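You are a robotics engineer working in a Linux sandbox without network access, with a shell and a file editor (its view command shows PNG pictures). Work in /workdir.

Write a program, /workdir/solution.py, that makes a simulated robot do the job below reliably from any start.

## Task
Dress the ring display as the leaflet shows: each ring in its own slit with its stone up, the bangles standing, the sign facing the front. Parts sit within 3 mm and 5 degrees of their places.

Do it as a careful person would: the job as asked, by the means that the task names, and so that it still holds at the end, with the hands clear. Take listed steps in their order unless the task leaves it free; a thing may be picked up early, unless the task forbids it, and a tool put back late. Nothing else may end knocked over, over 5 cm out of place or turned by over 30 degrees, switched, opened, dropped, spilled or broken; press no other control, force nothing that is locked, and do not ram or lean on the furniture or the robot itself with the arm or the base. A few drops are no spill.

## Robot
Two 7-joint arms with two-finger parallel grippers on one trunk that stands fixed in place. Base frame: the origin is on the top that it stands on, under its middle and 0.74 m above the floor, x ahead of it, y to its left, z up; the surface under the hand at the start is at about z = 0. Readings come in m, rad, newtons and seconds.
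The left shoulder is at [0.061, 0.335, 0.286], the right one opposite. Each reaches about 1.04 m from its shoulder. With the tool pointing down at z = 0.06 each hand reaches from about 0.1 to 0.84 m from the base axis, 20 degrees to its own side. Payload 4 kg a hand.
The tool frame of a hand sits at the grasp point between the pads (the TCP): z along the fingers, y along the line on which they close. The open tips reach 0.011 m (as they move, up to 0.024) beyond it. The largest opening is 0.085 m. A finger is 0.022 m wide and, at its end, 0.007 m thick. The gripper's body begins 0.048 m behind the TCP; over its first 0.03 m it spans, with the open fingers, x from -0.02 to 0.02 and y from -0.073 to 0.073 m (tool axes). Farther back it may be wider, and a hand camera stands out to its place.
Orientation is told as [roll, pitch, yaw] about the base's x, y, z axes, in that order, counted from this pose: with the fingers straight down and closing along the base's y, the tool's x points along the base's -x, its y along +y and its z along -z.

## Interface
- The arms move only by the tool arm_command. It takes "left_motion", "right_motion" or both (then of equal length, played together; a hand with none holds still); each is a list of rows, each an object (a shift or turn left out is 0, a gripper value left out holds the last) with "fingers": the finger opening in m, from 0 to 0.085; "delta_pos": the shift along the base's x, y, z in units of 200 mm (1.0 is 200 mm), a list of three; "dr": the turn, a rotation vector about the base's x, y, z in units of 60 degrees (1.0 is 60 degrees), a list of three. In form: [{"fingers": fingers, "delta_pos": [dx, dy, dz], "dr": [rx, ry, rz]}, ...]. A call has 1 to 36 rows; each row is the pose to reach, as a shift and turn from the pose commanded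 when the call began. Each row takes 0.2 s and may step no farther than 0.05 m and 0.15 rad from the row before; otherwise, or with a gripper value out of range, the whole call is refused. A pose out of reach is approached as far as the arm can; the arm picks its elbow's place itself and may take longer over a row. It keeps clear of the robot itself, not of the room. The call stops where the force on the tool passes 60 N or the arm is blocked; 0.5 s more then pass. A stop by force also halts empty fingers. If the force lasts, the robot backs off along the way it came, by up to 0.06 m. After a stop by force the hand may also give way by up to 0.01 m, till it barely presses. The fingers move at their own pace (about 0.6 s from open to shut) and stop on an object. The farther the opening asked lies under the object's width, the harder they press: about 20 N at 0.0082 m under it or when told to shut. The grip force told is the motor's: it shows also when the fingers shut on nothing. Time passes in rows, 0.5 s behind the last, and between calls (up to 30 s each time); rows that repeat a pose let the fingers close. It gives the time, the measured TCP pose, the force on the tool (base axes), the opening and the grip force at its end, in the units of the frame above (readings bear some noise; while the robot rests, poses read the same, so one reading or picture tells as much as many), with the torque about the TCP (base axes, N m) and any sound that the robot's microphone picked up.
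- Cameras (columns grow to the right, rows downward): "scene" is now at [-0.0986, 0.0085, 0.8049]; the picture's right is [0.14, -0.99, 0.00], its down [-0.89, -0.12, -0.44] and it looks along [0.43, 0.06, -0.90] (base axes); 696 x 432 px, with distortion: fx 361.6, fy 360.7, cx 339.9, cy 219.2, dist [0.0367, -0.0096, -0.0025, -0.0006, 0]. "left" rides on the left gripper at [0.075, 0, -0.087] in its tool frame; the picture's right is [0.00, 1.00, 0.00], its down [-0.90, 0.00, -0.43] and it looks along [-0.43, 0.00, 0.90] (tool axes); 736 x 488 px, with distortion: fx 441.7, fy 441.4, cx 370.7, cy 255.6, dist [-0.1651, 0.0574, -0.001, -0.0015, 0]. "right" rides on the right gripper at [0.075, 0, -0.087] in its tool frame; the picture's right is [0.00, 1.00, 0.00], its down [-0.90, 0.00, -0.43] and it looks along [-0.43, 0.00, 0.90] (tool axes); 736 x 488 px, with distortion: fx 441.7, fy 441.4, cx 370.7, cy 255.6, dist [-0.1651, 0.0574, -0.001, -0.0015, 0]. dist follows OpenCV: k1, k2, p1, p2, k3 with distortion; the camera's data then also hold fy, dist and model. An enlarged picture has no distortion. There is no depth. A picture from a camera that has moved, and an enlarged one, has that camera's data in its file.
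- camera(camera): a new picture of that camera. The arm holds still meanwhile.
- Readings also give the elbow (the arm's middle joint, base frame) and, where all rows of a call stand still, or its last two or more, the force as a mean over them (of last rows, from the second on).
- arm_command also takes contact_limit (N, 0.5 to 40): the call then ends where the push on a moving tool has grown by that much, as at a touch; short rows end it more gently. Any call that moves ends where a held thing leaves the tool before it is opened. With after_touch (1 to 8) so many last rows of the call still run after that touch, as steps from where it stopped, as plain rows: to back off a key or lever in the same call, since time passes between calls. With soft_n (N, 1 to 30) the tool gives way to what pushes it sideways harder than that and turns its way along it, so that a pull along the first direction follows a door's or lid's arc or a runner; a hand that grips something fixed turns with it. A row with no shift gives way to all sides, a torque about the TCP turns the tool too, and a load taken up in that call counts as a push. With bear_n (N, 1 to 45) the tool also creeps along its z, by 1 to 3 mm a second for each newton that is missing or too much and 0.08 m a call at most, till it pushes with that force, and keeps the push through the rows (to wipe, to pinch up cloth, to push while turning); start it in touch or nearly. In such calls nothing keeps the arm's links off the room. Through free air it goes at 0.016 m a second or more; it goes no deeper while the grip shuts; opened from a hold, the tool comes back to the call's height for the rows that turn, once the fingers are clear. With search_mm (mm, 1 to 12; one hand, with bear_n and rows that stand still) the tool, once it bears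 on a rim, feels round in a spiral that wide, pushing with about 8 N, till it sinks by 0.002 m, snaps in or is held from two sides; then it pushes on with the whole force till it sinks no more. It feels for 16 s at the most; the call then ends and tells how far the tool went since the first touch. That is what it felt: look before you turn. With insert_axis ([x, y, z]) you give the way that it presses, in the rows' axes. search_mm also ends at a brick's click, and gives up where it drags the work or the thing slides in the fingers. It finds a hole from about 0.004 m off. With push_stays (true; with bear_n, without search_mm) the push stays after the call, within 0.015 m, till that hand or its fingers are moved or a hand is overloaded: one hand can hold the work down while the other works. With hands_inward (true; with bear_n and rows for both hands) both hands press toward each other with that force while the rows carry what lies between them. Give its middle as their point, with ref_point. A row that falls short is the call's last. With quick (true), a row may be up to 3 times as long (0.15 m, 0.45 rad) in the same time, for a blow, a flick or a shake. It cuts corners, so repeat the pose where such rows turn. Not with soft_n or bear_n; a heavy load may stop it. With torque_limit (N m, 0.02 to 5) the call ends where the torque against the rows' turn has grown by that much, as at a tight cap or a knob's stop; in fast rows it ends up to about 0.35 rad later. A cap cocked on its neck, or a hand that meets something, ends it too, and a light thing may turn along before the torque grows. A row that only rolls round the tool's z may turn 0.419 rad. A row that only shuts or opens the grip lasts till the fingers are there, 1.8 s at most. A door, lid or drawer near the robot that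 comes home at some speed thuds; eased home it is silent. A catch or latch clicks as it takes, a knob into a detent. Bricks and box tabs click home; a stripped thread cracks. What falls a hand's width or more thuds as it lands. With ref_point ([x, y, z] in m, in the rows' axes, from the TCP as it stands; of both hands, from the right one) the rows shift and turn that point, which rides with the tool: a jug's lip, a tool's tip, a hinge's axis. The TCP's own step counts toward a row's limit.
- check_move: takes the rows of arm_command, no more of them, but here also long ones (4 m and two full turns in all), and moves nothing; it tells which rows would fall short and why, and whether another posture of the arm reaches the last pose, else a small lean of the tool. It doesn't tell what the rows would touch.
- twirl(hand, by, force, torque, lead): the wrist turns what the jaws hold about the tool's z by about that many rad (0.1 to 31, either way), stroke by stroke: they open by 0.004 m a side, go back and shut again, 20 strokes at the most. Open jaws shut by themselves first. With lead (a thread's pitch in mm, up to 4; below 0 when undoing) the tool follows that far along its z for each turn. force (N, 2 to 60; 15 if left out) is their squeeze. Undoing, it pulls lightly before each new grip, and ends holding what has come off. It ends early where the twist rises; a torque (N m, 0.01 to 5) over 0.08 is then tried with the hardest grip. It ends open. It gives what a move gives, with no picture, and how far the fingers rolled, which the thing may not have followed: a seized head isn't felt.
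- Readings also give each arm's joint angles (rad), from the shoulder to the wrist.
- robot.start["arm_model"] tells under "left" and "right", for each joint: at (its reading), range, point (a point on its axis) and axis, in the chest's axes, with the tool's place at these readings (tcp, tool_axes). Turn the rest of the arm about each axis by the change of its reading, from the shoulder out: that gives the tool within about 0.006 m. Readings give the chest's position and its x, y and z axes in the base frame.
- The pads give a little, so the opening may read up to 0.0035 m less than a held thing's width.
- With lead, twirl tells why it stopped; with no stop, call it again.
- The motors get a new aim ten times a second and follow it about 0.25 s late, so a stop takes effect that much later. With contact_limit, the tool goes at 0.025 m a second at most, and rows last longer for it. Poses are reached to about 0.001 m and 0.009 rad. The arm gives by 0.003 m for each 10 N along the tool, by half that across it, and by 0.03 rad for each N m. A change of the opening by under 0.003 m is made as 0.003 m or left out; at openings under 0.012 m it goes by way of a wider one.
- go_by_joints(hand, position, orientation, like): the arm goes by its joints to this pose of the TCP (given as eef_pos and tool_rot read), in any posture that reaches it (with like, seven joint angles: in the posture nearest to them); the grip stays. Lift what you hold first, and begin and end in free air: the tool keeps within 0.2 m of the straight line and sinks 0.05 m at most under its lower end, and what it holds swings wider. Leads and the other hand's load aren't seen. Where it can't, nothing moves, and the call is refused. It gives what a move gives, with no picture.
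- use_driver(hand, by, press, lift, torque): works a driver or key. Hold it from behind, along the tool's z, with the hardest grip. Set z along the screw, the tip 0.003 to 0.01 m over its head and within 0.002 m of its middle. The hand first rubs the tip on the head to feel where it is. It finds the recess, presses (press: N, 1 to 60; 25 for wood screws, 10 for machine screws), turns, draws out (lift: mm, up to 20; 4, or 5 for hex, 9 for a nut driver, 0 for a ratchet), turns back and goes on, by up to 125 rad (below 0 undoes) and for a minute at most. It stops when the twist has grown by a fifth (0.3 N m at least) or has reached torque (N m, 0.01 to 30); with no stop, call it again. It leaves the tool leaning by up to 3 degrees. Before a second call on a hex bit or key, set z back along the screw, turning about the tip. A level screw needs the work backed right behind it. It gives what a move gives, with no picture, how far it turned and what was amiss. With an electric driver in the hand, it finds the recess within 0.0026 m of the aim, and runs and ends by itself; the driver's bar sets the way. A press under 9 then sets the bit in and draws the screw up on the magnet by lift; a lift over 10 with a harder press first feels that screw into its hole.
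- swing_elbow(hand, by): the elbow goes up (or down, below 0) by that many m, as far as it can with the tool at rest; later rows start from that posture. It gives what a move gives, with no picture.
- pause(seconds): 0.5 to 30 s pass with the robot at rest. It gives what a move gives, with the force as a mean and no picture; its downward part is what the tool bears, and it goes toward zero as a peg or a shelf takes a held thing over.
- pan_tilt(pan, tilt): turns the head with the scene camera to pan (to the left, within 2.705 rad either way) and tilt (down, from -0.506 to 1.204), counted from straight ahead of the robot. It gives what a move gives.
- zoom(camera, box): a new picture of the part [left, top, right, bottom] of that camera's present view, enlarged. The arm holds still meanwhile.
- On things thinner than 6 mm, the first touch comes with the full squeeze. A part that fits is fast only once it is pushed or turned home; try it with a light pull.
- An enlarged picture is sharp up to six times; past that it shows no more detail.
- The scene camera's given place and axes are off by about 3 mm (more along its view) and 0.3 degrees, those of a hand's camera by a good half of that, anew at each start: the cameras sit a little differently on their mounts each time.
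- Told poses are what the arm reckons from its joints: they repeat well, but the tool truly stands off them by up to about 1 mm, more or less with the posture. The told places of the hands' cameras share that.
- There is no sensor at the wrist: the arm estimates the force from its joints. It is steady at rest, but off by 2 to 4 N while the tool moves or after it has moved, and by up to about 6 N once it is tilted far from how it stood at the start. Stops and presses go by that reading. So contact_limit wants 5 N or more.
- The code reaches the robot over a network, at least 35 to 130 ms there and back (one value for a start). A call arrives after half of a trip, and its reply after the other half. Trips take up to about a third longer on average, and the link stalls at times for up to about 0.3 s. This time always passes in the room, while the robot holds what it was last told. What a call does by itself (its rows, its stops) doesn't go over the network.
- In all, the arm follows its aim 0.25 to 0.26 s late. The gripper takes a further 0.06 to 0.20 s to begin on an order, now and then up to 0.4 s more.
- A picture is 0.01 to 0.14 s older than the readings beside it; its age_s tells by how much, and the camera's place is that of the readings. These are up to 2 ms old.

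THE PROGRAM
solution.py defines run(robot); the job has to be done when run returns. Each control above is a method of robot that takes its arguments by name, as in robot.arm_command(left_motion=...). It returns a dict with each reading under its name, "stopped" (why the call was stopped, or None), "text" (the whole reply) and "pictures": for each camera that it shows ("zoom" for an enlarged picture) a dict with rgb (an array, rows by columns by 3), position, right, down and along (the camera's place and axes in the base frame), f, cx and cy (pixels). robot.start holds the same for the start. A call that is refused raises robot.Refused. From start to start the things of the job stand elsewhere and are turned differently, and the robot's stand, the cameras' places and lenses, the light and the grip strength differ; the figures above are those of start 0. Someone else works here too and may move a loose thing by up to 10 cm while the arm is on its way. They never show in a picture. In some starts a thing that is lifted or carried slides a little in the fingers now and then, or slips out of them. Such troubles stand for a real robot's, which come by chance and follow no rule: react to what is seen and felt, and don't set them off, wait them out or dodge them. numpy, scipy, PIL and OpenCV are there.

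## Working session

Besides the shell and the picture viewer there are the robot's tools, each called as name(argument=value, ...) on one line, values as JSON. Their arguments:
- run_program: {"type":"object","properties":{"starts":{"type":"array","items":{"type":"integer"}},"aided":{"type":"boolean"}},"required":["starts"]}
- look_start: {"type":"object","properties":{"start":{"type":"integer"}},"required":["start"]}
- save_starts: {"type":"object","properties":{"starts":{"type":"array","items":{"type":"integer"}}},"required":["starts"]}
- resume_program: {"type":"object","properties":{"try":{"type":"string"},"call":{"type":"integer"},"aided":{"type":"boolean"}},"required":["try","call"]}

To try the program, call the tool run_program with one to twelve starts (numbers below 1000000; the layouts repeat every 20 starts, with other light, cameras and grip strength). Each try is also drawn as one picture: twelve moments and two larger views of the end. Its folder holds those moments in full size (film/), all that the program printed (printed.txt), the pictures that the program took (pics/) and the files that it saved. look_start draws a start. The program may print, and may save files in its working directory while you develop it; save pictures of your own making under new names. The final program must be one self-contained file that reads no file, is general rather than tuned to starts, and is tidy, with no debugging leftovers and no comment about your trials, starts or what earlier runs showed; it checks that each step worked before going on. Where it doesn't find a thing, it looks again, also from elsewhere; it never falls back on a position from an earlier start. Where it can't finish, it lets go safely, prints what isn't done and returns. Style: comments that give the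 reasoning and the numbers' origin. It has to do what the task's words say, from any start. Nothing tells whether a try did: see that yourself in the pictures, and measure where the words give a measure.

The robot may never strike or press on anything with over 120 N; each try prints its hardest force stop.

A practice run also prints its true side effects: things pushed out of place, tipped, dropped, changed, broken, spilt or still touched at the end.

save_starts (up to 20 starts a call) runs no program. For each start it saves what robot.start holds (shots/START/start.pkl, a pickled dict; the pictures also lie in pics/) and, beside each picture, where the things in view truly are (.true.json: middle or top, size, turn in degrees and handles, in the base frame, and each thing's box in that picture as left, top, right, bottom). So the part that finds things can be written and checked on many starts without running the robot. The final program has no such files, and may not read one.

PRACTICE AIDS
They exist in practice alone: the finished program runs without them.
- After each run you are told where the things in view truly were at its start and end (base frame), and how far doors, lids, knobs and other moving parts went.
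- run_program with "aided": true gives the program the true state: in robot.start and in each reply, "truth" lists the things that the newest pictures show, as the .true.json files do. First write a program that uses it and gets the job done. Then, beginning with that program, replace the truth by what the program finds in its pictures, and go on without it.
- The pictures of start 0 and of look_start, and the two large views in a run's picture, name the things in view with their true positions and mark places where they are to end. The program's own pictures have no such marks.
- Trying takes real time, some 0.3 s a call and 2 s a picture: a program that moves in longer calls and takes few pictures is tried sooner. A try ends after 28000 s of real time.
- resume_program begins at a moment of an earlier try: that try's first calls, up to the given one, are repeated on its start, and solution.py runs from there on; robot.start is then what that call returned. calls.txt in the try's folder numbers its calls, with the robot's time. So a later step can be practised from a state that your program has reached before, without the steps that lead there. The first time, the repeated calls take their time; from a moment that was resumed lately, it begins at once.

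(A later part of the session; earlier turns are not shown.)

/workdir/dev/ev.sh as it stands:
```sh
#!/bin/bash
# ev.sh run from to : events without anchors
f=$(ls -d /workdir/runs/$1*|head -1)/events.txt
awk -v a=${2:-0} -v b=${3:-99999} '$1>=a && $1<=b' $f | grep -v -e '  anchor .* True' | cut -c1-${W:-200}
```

```bash
cd /workdir; W=220 dev/ev.sh 023_start0 0 620
```

```text
  15   13.4 SURVEY (272.3 1.1 24.1|0.0 0.0 -0.1) frame (194.6 287.3 17.6|1.8 0.0 41.2); frame (270.5 194.7 17.7|0.6 0.0 177.5); pad (417.2 147.6 16.4|9.2 6.5 55.8); pad (382.5 318.8 17.2|-0.2 -0.7 86.1); orange ring (251
  21   38.5   calibrate left q0.78 c1.00 s0.48 [ 75.5   1.5 -87.1]
  29   55.6   calibrate right q0.83 c1.00 s0.53 [ 75.1   2.1 -88.6]
  29   55.6 TAKE frame (194.6 287.3 17.6|1.8 0.0 41.2) right w45 c0.0 tool (195.1 286.8 38.7|-1.8 -0.0 -138.8) -> (258.4 84.1 49.7|0.0 0.0 179.9) 
  34   63.3   anchor right False q0.24 c0.01 s0.01 bias [ 4.2  0.9 -0. ]
  34   63.3   see frame (194.1 287.0 17.8|0.1 -0.3 41.0) q0.57 c0.81 s0.22 / *q0.57 c0.73 s0.20 m0.85  T [190 286  19] tilt 0
  37   66.2   see frame (193.9 287.1 17.9|1.1 -0.0 40.8) q0.54 c1.58 s0.38 / *q0.53 c1.57 s0.35 m0.85  T [190 286  19] tilt 0
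  39   71.0   grasp gap 45.2 err (0.2 -0.6 -0.8|-0.1 0.2 -0.1)
  41   73.4 PUT frame (193.0 287.0 53.5|1.0 -0.0 40.8) right w45 c0.0 tool (193.3 286.8 75.4|-1.0 0.2 -139.2) -> (258.6 84.1 50.5|0.0 0.2 179.9) 
  48   79.3   load d (-0.3 -0.1 0.1|-1.0 -0.3 0.0) *q0.54 c0.70 s0.17 / q0.52 c0.73 s0.16 off (-0.1 0.0 16.8|-1.1 -0.1 0.1)T [254  83  46] tilt 1
  50   83.5   touch F [0.  0.8 0.5] off (-0.2 0.6 0.3|-0.2 -0.1 0.1)
  50   83.5   release off (-0.2 0.6 0.3|-0.2 -0.1 0.1) F [0.  0.8 0.5]
  54   87.0   see frame (258.0 84.7 28.6|-0.1 0.0 0.3) q0.54 c0.80 s0.19 / *q0.53 c0.81 s0.18 m0.85 DONE off (-0.4 0.6 0.0|-0.1 0.0 0.3) T [254  84  30] tilt 0
  54   87.0 TAKE frame (270.5 194.7 17.7|0.6 0.0 177.5) right w45 c0.0 tool (270.5 194.9 38.8|0.6 0.0 177.5) -> (258.4 17.1 49.7|0.0 0.0 179.9) 
  59   91.7   anchor right False q0.82 c0.07 s0.04 bias [ 4.4  1.1 -0.2]
  59   91.7   see frame (270.9 195.2 17.8|0.3 0.3 177.7) q0.61 c0.81 s0.25 / *q0.61 c0.81 s0.25 m0.89  T [266 194  19] tilt 0
  62   94.5   see frame (270.4 195.2 17.8|0.7 0.9 177.6) q0.57 c1.62 s0.43 / *q0.57 c1.61 s0.43 m0.89  T [266 194  19] tilt 0
  64   99.5   grasp gap 44.8 err (-0.5 -0.1 -0.0|0.0 0.1 0.1)
  66  102.1 PUT frame (270.2 195.2 54.4|0.6 0.7 177.5) right w45 c0.0 tool (269.5 195.4 75.5|0.6 0.8 177.5) -> (257.9 17.1 49.8|-0.0 0.1 179.9) 
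  73  108.2   load d (-0.0 -0.0 0.0|-0.5 -0.8 0.2) *q0.51 c0.72 s0.15 / q0.51 c0.72 s0.15 off (-0.2 -0.4 17.0|-0.5 -0.7 0.2)T [254  16  46] tilt 1
  75  112.3   touch F [-0.8  0.3  1.5] off (-0.4 -0.3 0.4|-0.1 -0.0 0.2)
  75  112.3   release off (-0.4 -0.3 0.4|-0.1 -0.0 0.2) F [-0.8  0.3  1.5]
  79  115.8   see frame (258.4 17.6 28.6|0.0 0.0 -179.9) q0.53 c0.81 s0.19 / *q0.52 c0.81 s0.18 m0.88 DONE off (-0.1 -0.5 0.0|0.0 0.0 0.1) T [254  16  30] tilt 0
  79  115.8 TAKE pad (417.2 147.6 16.4|9.2 6.5 55.8) right w39 c0.0 tool (422.1 147.6 40.7|-9.2 -6.5 -124.2) -> (258.0 84.8 61.4|0.1 -0.0 -179.7) 
  84  122.5   anchor right False q0.66 c0.07 s0.02 bias [4.2 1.3 0. ]
  84  122.5   see pad (417.3 148.5 16.9|9.9 7.1 55.5) *q0.78 c0.85 s0.41 m0.98  T [413 147  17] tilt 12
  87  125.4   see pad (417.3 148.3 16.8|9.6 7.0 55.6) *q0.76 c1.70 s0.77 m0.98  T [413 147  17] tilt 12
  89  129.4   grasp gap 39.2 err (-0.3 -0.2 0.4|0.1 0.1 -0.1)
  91  132.1 PUT pad (417.3 148.4 61.9|9.6 7.0 55.6) right w39 c0.0 tool (422.1 148.3 85.8|-9.6 -6.9 -124.4) -> (257.7 84.8 61.1|0.1 0.1 -179.7) 
  98  138.3   load d (-0.3 -0.0 -0.3|0.3 0.2 0.0) *q0.74 c0.79 s0.35 / q0.75 c0.79 s0.35 off (0.1 0.4 26.6|0.2 0.4 0.1)T [254  84  59] tilt 0
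  98  138.3   host d (0.1 0.1 0.0|-0.0 -0.0 -0.0) q0.57 c0.17 s0.05
 100  142.9   release off (0.0 0.0 4.3|0.0 -0.1 0.1) F [1.6 1.2 0.3]
 104  146.3   host d (0.9 -0.0 -0.0|0.0 0.0 0.0) q0.58 c0.54 s0.15
 104  146.3   see pad (258.3 84.9 32.4|-0.1 0.3 0.4) q0.81 c0.82 s0.41 / *q0.80 c0.82 s0.39 m0.90 DONE off (-0.7 0.1 0.2|-0.0 0.2 0.1) T [254  84  33] tilt 0
 104  146.3 TAKE pad (382.5 318.8 17.2|-0.2 -0.7 86.1) right w39 c0.0 tool (382.1 314.7 43.8|0.2 12.7 -93.9) -> (254.7 17.6 63.2|0.0 12.0 -179.9) 
 109  152.7   anchor right False q0.30 c0.03 s0.01 bias [4.4 0.8 0. ]
 109  152.7   see pad (382.2 319.0 17.8|0.1 0.4 85.9) q0.84 c0.79 s0.43 / *q0.84 c0.79 s0.43 m0.98  T [378 318  18] tilt 0
 112  155.5   see pad (382.4 318.9 17.8|0.0 0.2 85.9) q0.83 c1.62 s0.86 / *q0.83 c1.62 s0.85 m0.99  T [378 318  18] tilt 0
 114  160.2   grasp gap 39.2 err (0.1 0.2 -0.0|-0.2 0.2 -0.0)
 116  162.7 PUT pad (382.4 318.9 53.3|-0.2 0.2 85.9) right w39 c0.0 tool (382.1 315.3 79.9|0.2 12.0 -94.1) -> (254.7 17.6 63.3|0.0 12.2 -179.9) 
 123  170.1   load d (0.4 -0.1 0.4|-0.1 0.2 0.1) *q0.69 c0.75 s0.28 / q0.69 c0.75 s0.28 off (0.6 0.0 27.1|-0.2 0.4 0.1)T [254  17  59] tilt 0
 123  170.1   host d (0.0 0.0 -0.0|0.0 0.0 -0.0) q0.69 c0.10 s0.03
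 125  174.7   release off (-0.2 0.1 4.6|0.3 -0.1 0.1) F [0.3 1.7 0.1]
 129  178.0   host d (0.1 -0.2 -0.0|0.0 0.0 -0.1) q0.68 c0.52 s0.20
 129  178.0   see pad (257.8 17.8 32.4|-0.0 0.2 -0.3) q0.82 c0.79 s0.41 / *q0.80 c0.79 s0.39 m0.88 DONE off (-0.5 0.0 0.3|-0.0 0.2 -0.2) T [253  17  33] tilt 0
 129  178.0 TAKE orange ring (251.3 -184.0 25.7|-1.8 -0.2 0.3) left w12 c0.0 tool (246.1 -183.0 60.2|1.8 0.2 -179.7) -> (222.0 84.7 77.8|0.1 -0.3 -179.6) 
 136  191.1   see orange ring (251.2 -183.8 25.6|-1.7 -0.2 -0.0) q0.37 c0.65 s0.05 / *q0.35 c0.69 s0.03 m0.35  T [ 247 -185   29] tilt 1
 139  194.0   see orange ring (251.2 -183.8 25.6|-1.6 -0.0 -0.1) q0.39 c1.34 s0.12 / *q0.39 c1.36 s0.12 m0.42  T [ 247 -185   29] tilt 1
 141  198.4   grasp gap 12.4 err (-0.6 0.5 -0.2|0.0 0.1 0.2)
 143  200.6 PUT orange ring (252.2 -184.6 54.7|-1.6 -0.1 -0.3) left w12 c0.0 tool (246.5 -183.6 89.4|1.6 0.1 179.7) -> (221.4 84.7 78.1|0.1 -0.2 -179.6) 
 150  206.2   load d (0.2 0.4 0.0|1.7 -0.6 -0.0) *q0.43 c0.82 s0.11 / q0.43 c0.85 s0.11 off (0.1 0.3 21.7|1.6 -0.2 -0.0)T [222  84  67] tilt 2
 150  206.2   host d (-0.1 -0.1 0.0|-0.0 0.0 -0.0) q0.75 c0.79 s0.35
 152  210.5   release off (0.2 -0.3 0.5|-0.1 -0.2 0.0) F [ 0.8 -0.6 -0.6]
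 156  214.0   host d (0.4 -0.0 0.0|-0.0 0.0 0.1) q0.72 c0.78 s0.33
 156  214.0   see orange ring (226.8 84.6 42.6|-0.2 -1.0 0.9) q0.43 c0.67 s0.09 / *q0.43 c0.68 s0.08 m0.51 DONE off (-0.3 -0.0 0.1|-0.2 -1.2 0.4) T [222  83  46] tilt 0
 156  214.0 TAKE red ring (278.5 -248.4 25.1|-0.1 2.2 -1.4) left w12 c0.0 tool (274.8 -248.2 59.8|0.1 -2.2 178.6) -> (253.3 84.9 77.7|-0.1 0.3 0.5) 
 161  219.2   see red ring (279.2 -248.9 25.5|-1.6 0.1 0.1) q0.45 c0.61 s0.09 / *q0.41 c0.68 s0.07 m0.78  T [ 275 -250   29] tilt 1
 164  222.1   see red ring (279.1 -248.8 25.6|-1.9 -0.6 0.1) q0.38 c1.35 s0.11 / *q0.37 c1.36 s0.10 m0.80  T [ 275 -250   29] tilt 1
 165  225.0   touch F [-2.3  0.6 -1. ] 
 167  227.0   grasp gap 12.4 err (0.2 0.5 -0.8|-0.0 0.1 0.0)
 169  229.4 PUT red ring (279.0 -248.9 54.9|-1.9 -0.6 0.1) left w12 c0.0 tool (273.8 -247.8 90.1|1.9 0.7 -179.9) -> (253.1 84.9 78.5|-0.1 0.4 0.5) 
 176  239.5   load d (0.5 0.3 0.7|0.6 0.1 0.0) *q0.34 c0.79 s0.02 / q0.34 c0.82 s0.03 off (-0.0 0.4 22.2|0.6 0.2 -0.2)T [244  83  67] tilt 1
 176  239.5   host d (-0.5 0.2 -0.0|0.0 -0.0 -0.0) q0.64 c0.51 s0.17
 178  243.8   release off (-0.1 -0.2 1.0|-0.0 0.1 -0.1) F [-0.4 -0.1 -1.2]
 182  247.3   host d (0.5 -0.1 0.0|-0.0 -0.0 0.0) q0.60 c0.70 s0.21
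 182  247.3   see red ring (248.2 85.1 42.5|0.3 -1.0 -180.0) q0.50 c0.70 s0.14 / *q0.51 c0.67 s0.14 m0.75 DONE off (-0.1 -0.2 0.1|0.2 -0.7 -0.4) T [244  84  46] tilt 0
 182  247.3 TAKE pink ring (195.8 -183.8 25.9|-1.3 -2.0 2.0) left w12 c0.0 tool (189.5 -183.3 60.2|1.3 2.0 -178.0) -> (274.3 85.1 77.6|-0.1 0.3 0.4) 
 187  256.1   see pink ring (195.1 -183.9 25.6|-2.3 0.3 -0.3) q0.36 c0.69 s0.04 / *q0.36 c0.69 s0.04 m0.62  T [ 191 -185   29] tilt 1
 190  259.0   see pink ring (195.2 -183.7 25.5|-2.0 0.2 -0.5) q0.39 c1.34 s0.13 / *q0.38 c1.38 s0.11 m0.69  T [ 191 -185   29] tilt 1
 192  262.3   grasp gap 12.4 err (0.4 -0.5 0.3|-0.2 0.0 0.1)
 194  264.7 PUT pink ring (195.3 -183.7 55.1|-2.2 0.2 -0.6) left w12 c0.0 tool (190.9 -182.3 89.2|2.2 -0.2 179.4) -> (273.8 85.1 77.3|-0.1 0.3 0.4) 
 201  275.2   load d (0.1 -0.7 0.0|-3.0 -0.7 0.1) *q0.34 c0.75 s0.02 / q0.34 c0.74 s0.02 off (-0.3 -0.9 21.6|-3.2 -0.9 0.2)T [265  85  67] tilt 2
 201  275.2   host d (-0.1 -0.0 0.0|-0.0 -0.0 0.0) q0.62 c0.60 s0.19
 203  279.5   release off (0.2 0.4 1.3|0.2 -0.2 0.2) F [ 1.1 -0.5 -3. ]
 207  283.1   host d (-0.2 0.0 0.0|0.0 -0.0 -0.0) q0.57 c0.73 s0.19
 207  283.1   see pink ring (268.8 85.2 42.4|3.1 -0.9 -179.2) q0.46 c0.70 s0.11 / *q0.45 c0.68 s0.10 m0.83 DONE off (-0.0 -0.1 0.1|3.1 -0.7 0.4) T [265  84  46] tilt 3
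 207  283.1 TAKE pearl ring (222.8 -249.2 25.6|-2.6 1.1 -3.3) left w10 c0.0 tool (218.5 -247.4 60.8|2.6 -1.1 176.7) -> (294.9 85.3 78.1|-0.1 0.2 0.4) 
 212  292.2   see pearl ring (223.1 -248.7 25.6|-1.2 0.2 -0.3) q0.55 c0.58 s0.15 / *q0.53 c0.62 s0.14 m0.92  T [ 219 -250   30] tilt 1
 215  295.0   see pearl ring (223.1 -248.7 25.6|-1.4 0.3 -0.3) q0.56 c1.29 s0.33 / *q0.55 c1.27 s0.32 m0.92  T [ 219 -250   30] tilt 1
 217  298.7   grasp gap 10.0 err (-0.3 -0.4 -0.5|-0.0 0.1 0.2)
 219  300.9 PUT pearl ring (223.2 -248.1 53.8|-1.4 0.3 -0.4) left w10 c0.0 tool (218.1 -247.3 89.4|1.4 -0.3 179.6) -> (295.2 85.3 78.6|-0.1 0.3 0.4) 
 221  307.4   lose pearl ring q0.56 c1.29 v0.65 / q0.55 c1.27 v0.65
 221  307.4 TROUBLE the pearl ring slipped out of the fingers
 233  314.6 SURVEY (272.3 1.1 24.1|0.0 0.0 -0.1) pearl ring None
 238  327.1 SEARCHED 289 87 lost []
 238  327.1 TAKE pearl ring (288.5 17.1 42.6|71.6 -0.1 2.3) left w10 c8.0 tool (289.3 -3.1 68.8|-0.1 -35.6 92.4) -> (279.1 -230.5 53.1|0.0 36.0 89.9) REFUGE
 243  335.1   lose pearl ring q0.37 c0.67 v0.15 / q0.31 c0.62 v0.17
 243  335.1 TROUBLE the pearl ring is not where it was
 255  340.9 SURVEY (272.3 1.1 24.1|0.0 0.0 -0.1) pearl ring None
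 260  354.2 SEARCHED 289 17 lost ['pearl ring']
 265  360.6 SEARCHED 220 90 lost ['pearl ring']
 270  367.4 SEARCHED 220 -90 lost ['pearl ring']
 275  374.4 SEARCHED 400 90 lost ['pearl ring']
 280  381.7 SEARCHED 400 -90 lost ['pearl ring']
 287  396.5 SEARCHED 220 270 lost ['pearl ring']
 294  409.3 SEARCHED 400 270 lost ['pearl ring']
 299  417.4 SEARCHED 220 -270 lost ['pearl ring']
 301  424.3 TROUBLE the left arm stopped short: stopped in row 18 (left hand): the arm was blocked; the commanded pose is now the measured one
 303  425.4 TROUBLE the left arm stopped short: stopped in row 2 (left hand): the arm was blocked; the commanded pose is now the measured one
 305  427.2 TROUBLE the left arm stopped short: stopped in row 2 (left hand): the arm was blocked (upper arm on something outside); the commanded pose is now the measured one
 317  429.6 SURVEY (272.3 1.1 24.1|0.0 0.0 -0.1) pearl ring None
 322  441.7 SEARCHED 289 17 lost ['pearl ring']
 327  447.9 SEARCHED 220 90 lost ['pearl ring']
 332  454.5 SEARCHED 220 -90 lost ['pearl ring']
 337  461.2 SEARCHED 400 90 lost ['pearl ring']
 342  468.6 SEARCHED 400 -90 lost ['pearl ring']
 349  482.8 SEARCHED 220 270 lost ['pearl ring']
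 356  495.1 SEARCHED 400 270 lost ['pearl ring']
 361  502.8 SEARCHED 220 -270 lost ['pearl ring']
 363  509.6 TROUBLE the left arm stopped short: stopped in row 18 (left hand): the arm was blocked; the commanded pose is now the measured one
 363  509.6 TAKE black ring (223.0 -183.5 25.4|0.2 0.4 -0.9) left w12 c0.0 tool (218.2 -183.6 60.0|-0.2 -0.4 179.1) -> (221.5 18.0 77.8|0.0 -0.2 179.7) 
 368  516.6   see black ring (223.2 -183.9 25.5|-2.1 -0.5 0.3) q0.46 c0.66 s0.10 / *q0.43 c0.70 s0.09 m0.82  T [ 219 -185   29] tilt 1
 371  519.4   see black ring (223.3 -184.0 25.6|-1.8 -0.7 0.4) q0.46 c1.40 s0.22 / *q0.45 c1.36 s0.21 m0.96  T [ 219 -185   29] tilt 1
 373  522.8   grasp gap 12.4 err (0.6 -0.4 0.1|-0.2 0.0 -0.2)
 375  525.9 PUT black ring (222.6 -183.4 54.7|-2.0 -0.7 0.6) left w12 c0.0 tool (217.8 -182.3 89.1|2.0 0.7 -179.4) -> (222.1 18.0 77.7|0.0 -0.2 179.7) 
 382  532.0   load d (0.2 -0.2 0.1|-0.9 -0.9 1.2) *q0.31 c0.73 s0.01 / q0.31 c0.75 s0.01 off (0.6 -0.2 21.6|-1.0 -0.9 1.1)T [222  17  67] tilt 2
 382  532.0   host d (-0.0 -0.1 0.0|-0.0 0.0 0.0) q0.74 c0.77 s0.34
 384  537.0   release off (0.3 0.8 1.4|0.0 -0.1 0.1) F [ 0.6 -0.2 -1.6]
 388  540.3   host d (0.3 -0.1 0.0|0.0 0.0 -0.3) q0.72 c0.79 s0.33
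 388  540.3   see black ring (226.4 17.9 42.6|-1.7 -1.2 -0.7) q0.43 c0.71 s0.09 / *q0.43 c0.68 s0.08 m0.91 DONE off (-0.3 0.1 0.1|-1.6 -1.4 -0.2) T [222  17  46] tilt 1
 388  540.3 TAKE purple ring (250.9 -248.9 25.6|-1.4 1.7 0.4) left w12 c0.0 tool (247.0 -248.1 60.2|1.4 -1.7 -179.6) -> (252.7 17.6 77.7|-0.0 0.2 -0.5) 
 393  545.2   see purple ring (251.2 -248.9 25.5|-1.9 -0.4 -0.2) q0.50 c0.63 s0.12 / *q0.47 c0.68 s0.11 m0.81  T [ 247 -250   29] tilt 1
 396  548.0   see purple ring (251.1 -248.7 25.7|-1.6 -0.8 -0.3) q0.45 c1.40 s0.21 / *q0.45 c1.36 s0.20 m0.85  T [ 247 -250   29] tilt 1
 398  551.4   grasp gap 12.4 err (-0.0 -0.6 0.1|-0.3 -0.2 0.3)
 400  553.6 PUT purple ring (251.5 -248.5 55.3|-1.7 -0.8 -0.6) left w12 c0.0 tool (246.0 -247.4 89.6|1.7 0.6 179.4) -> (252.8 17.6 77.6|-0.0 -0.1 -0.5) 
 407  564.1   load d (-0.2 -0.4 -0.2|-2.1 1.7 0.9) *q0.32 c0.79 s0.01 / q0.32 c0.80 s0.02 off (-0.5 -0.7 21.1|-2.0 1.6 1.1)T [244  17  67] tilt 3
 407  564.1   host d (-0.3 0.1 0.0|0.0 -0.0 -0.0) q0.59 c0.51 s0.15
 409  568.5   release off (-0.2 0.5 0.8|0.3 -0.3 0.1) F [ 1.6  1.1 -2.2]
 413  572.2   host d (0.3 -0.1 0.0|0.0 -0.0 -0.1) q0.58 c0.71 s0.20
 413  572.2   see purple ring (247.6 17.9 42.5|1.3 -0.5 179.4) q0.53 c0.68 s0.16 / *q0.53 c0.68 s0.16 m0.45 DONE off (0.0 -0.2 0.0|1.2 -0.3 0.0) T [243  17  46] tilt 2
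 413  572.2 TAKE green ring (279.0 -183.7 25.5|-0.8 1.0 0.5) left w12 c0.0 tool (274.6 -183.3 60.1|0.8 -1.0 -179.5) -> (273.7 17.5 77.6|-0.0 0.2 -0.6) 
 418  581.1   see green ring (279.4 -183.9 25.5|-1.3 -0.2 0.1) q0.50 c0.61 s0.12 / *q0.46 c0.68 s0.11 m0.64  T [ 275 -185   29] tilt 1
 421  584.1   see green ring (279.4 -183.7 25.5|-1.5 -0.1 0.2) q0.43 c1.34 s0.17 / *q0.43 c1.35 s0.17 m0.65  T [ 275 -185   29] tilt 1
 423  587.6   grasp gap 12.4 err (0.3 -0.2 0.7|0.1 0.2 -0.3)
 425  590.0 PUT green ring (278.6 -183.9 55.3|-1.4 -0.1 0.5) left w12 c0.0 tool (273.8 -183.2 89.1|1.4 0.3 -179.5) -> (273.4 17.5 77.0|-0.0 0.3 -0.6) 
 432  600.5   load d (0.5 -0.4 0.4|-1.8 -0.5 -0.1) *q0.35 c0.75 s0.04 / q0.37 c0.77 s0.05 off (0.6 -0.1 22.4|-1.6 -0.5 -0.1)T [264  16  68] tilt 2
 432  600.5   host d (-0.1 0.0 0.0|-0.0 -0.0 0.1) q0.59 c0.60 s0.17
 434  604.9   release off (-0.1 0.3 0.8|0.1 0.1 -0.2) F [-0.1  0.6 -0.4]
 438  608.4   host d (0.0 -0.0 0.0|-0.0 -0.0 -0.0) q0.52 c0.73 s0.16
 438  608.4   see green ring (268.7 17.3 42.5|-0.8 -0.7 179.4) q0.56 c0.68 s0.18 / *q0.55 c0.68 s0.17 m0.64 DONE off (-0.1 0.2 0.1|-0.8 -0.6 -0.0) T [264  16  46] tilt 0
 438  608.4 TAKE blue ring (194.9 -248.6 25.5|1.1 0.7 1.0) left w12 c0.0 tool (190.3 -249.4 60.0|-1.1 -0.7 -179.0) -> (294.6 17.3 77.6|-0.0 0.2 -0.6) 
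 443  617.3   see blue ring (195.1 -248.8 25.6|-1.9 -0.1 -0.2) q0.44 c0.62 s0.08 / *q0.40 c0.68 s0.07 m0.78  T [ 191 -250   29] tilt 1
 446  620.1   see blue ring (195.0 -248.7 25.7|-2.0 -0.1 0.3) q0.40 c1.42 s0.14 / *q0.40 c1.40 s0.13 m0.73  T [ 191 -250   29] tilt 1
 448  623.8   grasp gap 12.4 err (-0.1 -0.1 -0.2|-0.3 -0.1 0.1)
 450  626.0 PUT blue ring (195.1 -248.3 54.5|-2.1 -0.3 0.3) left w12 c0.0 tool (189.8 -247.1 89.2|2.1 0.2 -179.7) -> (294.8 17.3 77.8|-0.0 0.1 -0.6) 
 457  636.5   load d (0.1 -0.1 0.6|-0.1 0.3 -0.4) *q0.39 c0.79 s0.07 / q0.40 c0.78 s0.08 off (-0.4 -0.0 21.9|-0.0 0.3 -0.1)T [286  16  67] tilt 0
 457  636.5   host d (0.2 0.0 0.0|-0.0 -0.0 -0.0) q0.57 c0.74 s0.20
 459  640.9   release off (-0.5 0.3 0.7|-0.0 0.3 -0.1) F [ 0.6  0.6 -0.2]
 463  644.2   host d (-0.0 0.1 0.0|0.0 -0.0 -0.1) q0.54 c0.73 s0.18
 463  644.2   see blue ring (289.8 17.6 42.4|1.9 -0.9 179.4) q0.58 c0.67 s0.18 / *q0.57 c0.68 s0.18 m0.65 DONE off (-0.2 -0.2 0.1|1.9 -0.8 0.0) T [286  16  46] tilt 2
 463  644.2 TAKE block (394.3 -320.3 20.3|-0.2 -0.2 136.3) left w58 c2.8 tool (377.3 -304.2 40.8|-0.2 11.8 136.3) -> (234.7 -66.9 52.5|0.0 12.0 179.9) 
 468  653.7   anchor left False q0.51 c0.04 s0.01 bias [5.2 1.4 0.1]
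 468  653.7   see block (394.7 -319.5 20.9|0.0 0.1 136.1) q0.73 c0.78 s0.33 / *q0.73 c0.78 s0.32 m0.87  T [ 390 -321   22] tilt 0
 471  656.6   see block (394.8 -319.8 20.7|-0.1 -0.3 136.2) q0.67 c1.55 s0.57 / *q0.67 c1.55 s0.56 m0.87  T [ 390 -321   22] tilt 0
 473  661.1   grasp gap 58.0 err (0.2 0.2 -0.0|0.2 0.1 0.0)
 475  663.5 PUT block (395.3 -319.5 57.5|-0.3 -0.4 136.1) left w58 c0.0 tool (378.5 -303.4 78.1|-0.3 11.7 136.1) -> (234.8 -66.9 52.6|-0.0 12.1 179.9) 
 482  670.4   load d (-0.1 0.1 -0.1|0.4 0.3 -0.3) *q0.61 c0.69 s0.21 / q0.61 c0.69 s0.21 off (0.5 0.7 16.8|0.3 0.3 -0.3)T [254 -69  50] tilt 0
 484  675.0   touch F [0.8 1.7 0.6] off (-0.1 -0.3 -0.2|0.1 0.2 0.2)
 484  675.0   release off (-0.1 -0.3 -0.2|0.1 0.2 0.2) F [0.8 1.7 0.6]
 488  678.5   see block (258.4 -66.9 31.9|0.0 0.0 -179.8) q0.71 c0.78 s0.32 / *q0.71 c0.78 s0.31 m0.46 DONE off (-0.2 -0.0 -0.2|0.0 0.0 0.3) T [254 -68  33] tilt 0
 488  678.5 TAKE gold bangle (372.8 -203.5 44.2|0.0 0.4 0.2) left w6 c0.0 tool (373.1 -203.5 85.4|0.4 -0.0 90.2) -> (274.4 -66.8 104.4|-0.0 0.0 90.2) 
 493  685.6   lose gold bangle q0.76 c0.70 v0.01 / q0.75 c0.72 v0.00
 493  685.6 TROUBLE the gold bangle is not where it was
 505  692.1 SURVEY (272.3 1.1 24.1|0.0 0.0 -0.1) pearl ring None; gold bangle (372.8 -203.5 44.2|-0.0 0.1 0.0)
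 505  692.1 TAKE gold bangle (372.8 -203.5 44.2|-0.0 0.1 0.0) left w6 c0.0 tool (372.9 -203.5 85.4|0.1 0.0 90.0) -> (274.4 -66.8 104.4|-0.0 0.0 90.2) 
 510  704.5   lose gold bangle q0.68 c0.70 v0.02 / q0.70 c0.71 v0.02
 510  704.5 TROUBLE the gold bangle is not where it was
 522  710.7 SURVEY (272.3 1.1 24.1|0.0 0.0 -0.1) pearl ring None; gold bangle (372.8 -203.5 44.2|-0.0 0.2 0.0)
 522  710.7 TAKE gold bangle (372.8 -203.5 44.2|-0.0 0.2 0.0) left w6 c0.0 tool (372.9 -203.5 85.4|0.2 0.0 90.0) -> (274.4 -66.8 104.4|-0.0 0.0 90.2) 
 527  724.8   lose gold bangle q0.68 c0.73 v0.01 / q0.73 c0.71 v0.01
 527  724.8 TROUBLE the gold bangle is not where it was
 539  731.0 SURVEY (272.3 1.1 24.1|0.0 0.0 -0.1) pearl ring None; gold bangle None
 544  745.8 SEARCHED 373 -204 lost ['pearl ring']
 544  745.8 TAKE gold bangle (376.7 -208.0 55.0|-0.0 0.4 -178.5) left w6 c0.0 tool (376.5 -208.0 96.1|-0.4 -0.0 91.5) -> (274.4 -66.8 104.4|-0.0 0.0 90.2) 
 549  754.3   lose gold bangle q0.60 c0.26 v0.69 / q0.54 c1.00 v0.00
 549  754.3 TROUBLE the gold bangle is not where it was
 561  760.5 SURVEY (272.3 1.1 24.1|0.0 0.0 -0.1) pearl ring None; gold bangle None
 566  775.8 SEARCHED 377 -208 lost ['pearl ring', 'gold bangle']
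 573  788.9 SEARCHED 400 -270 lost ['pearl ring', 'gold bangle']
 578  797.4 SEARCHED 400 -90 lost []
 578  797.4 TAKE gold bangle (377.7 -195.6 53.0|0.0 -0.4 -1.2) right w6 c0.0 tool (377.4 -195.6 94.1|0.4 0.0 -91.2) -> (274.4 -66.8 104.4|0.0 -0.0 -89.8) 
 583  806.8   lose gold bangle q0.62 c0.27 v0.66 / q0.54 c0.90 v0.00
 583  806.8 TROUBLE the gold bangle is not where it was
 595  812.4 SURVEY (272.3 1.1 24.1|0.0 0.0 -0.1) gold bangle None
 600  824.3 SEARCHED 378 -196 lost ['gold bangle']
 607  835.8 SEARCHED 400 -270 lost ['gold bangle']
 612  841.9 SEARCHED 400 -90 lost ['gold bangle']
 619  854.0 SEARCHED 220 -270 lost ['gold bangle']
```

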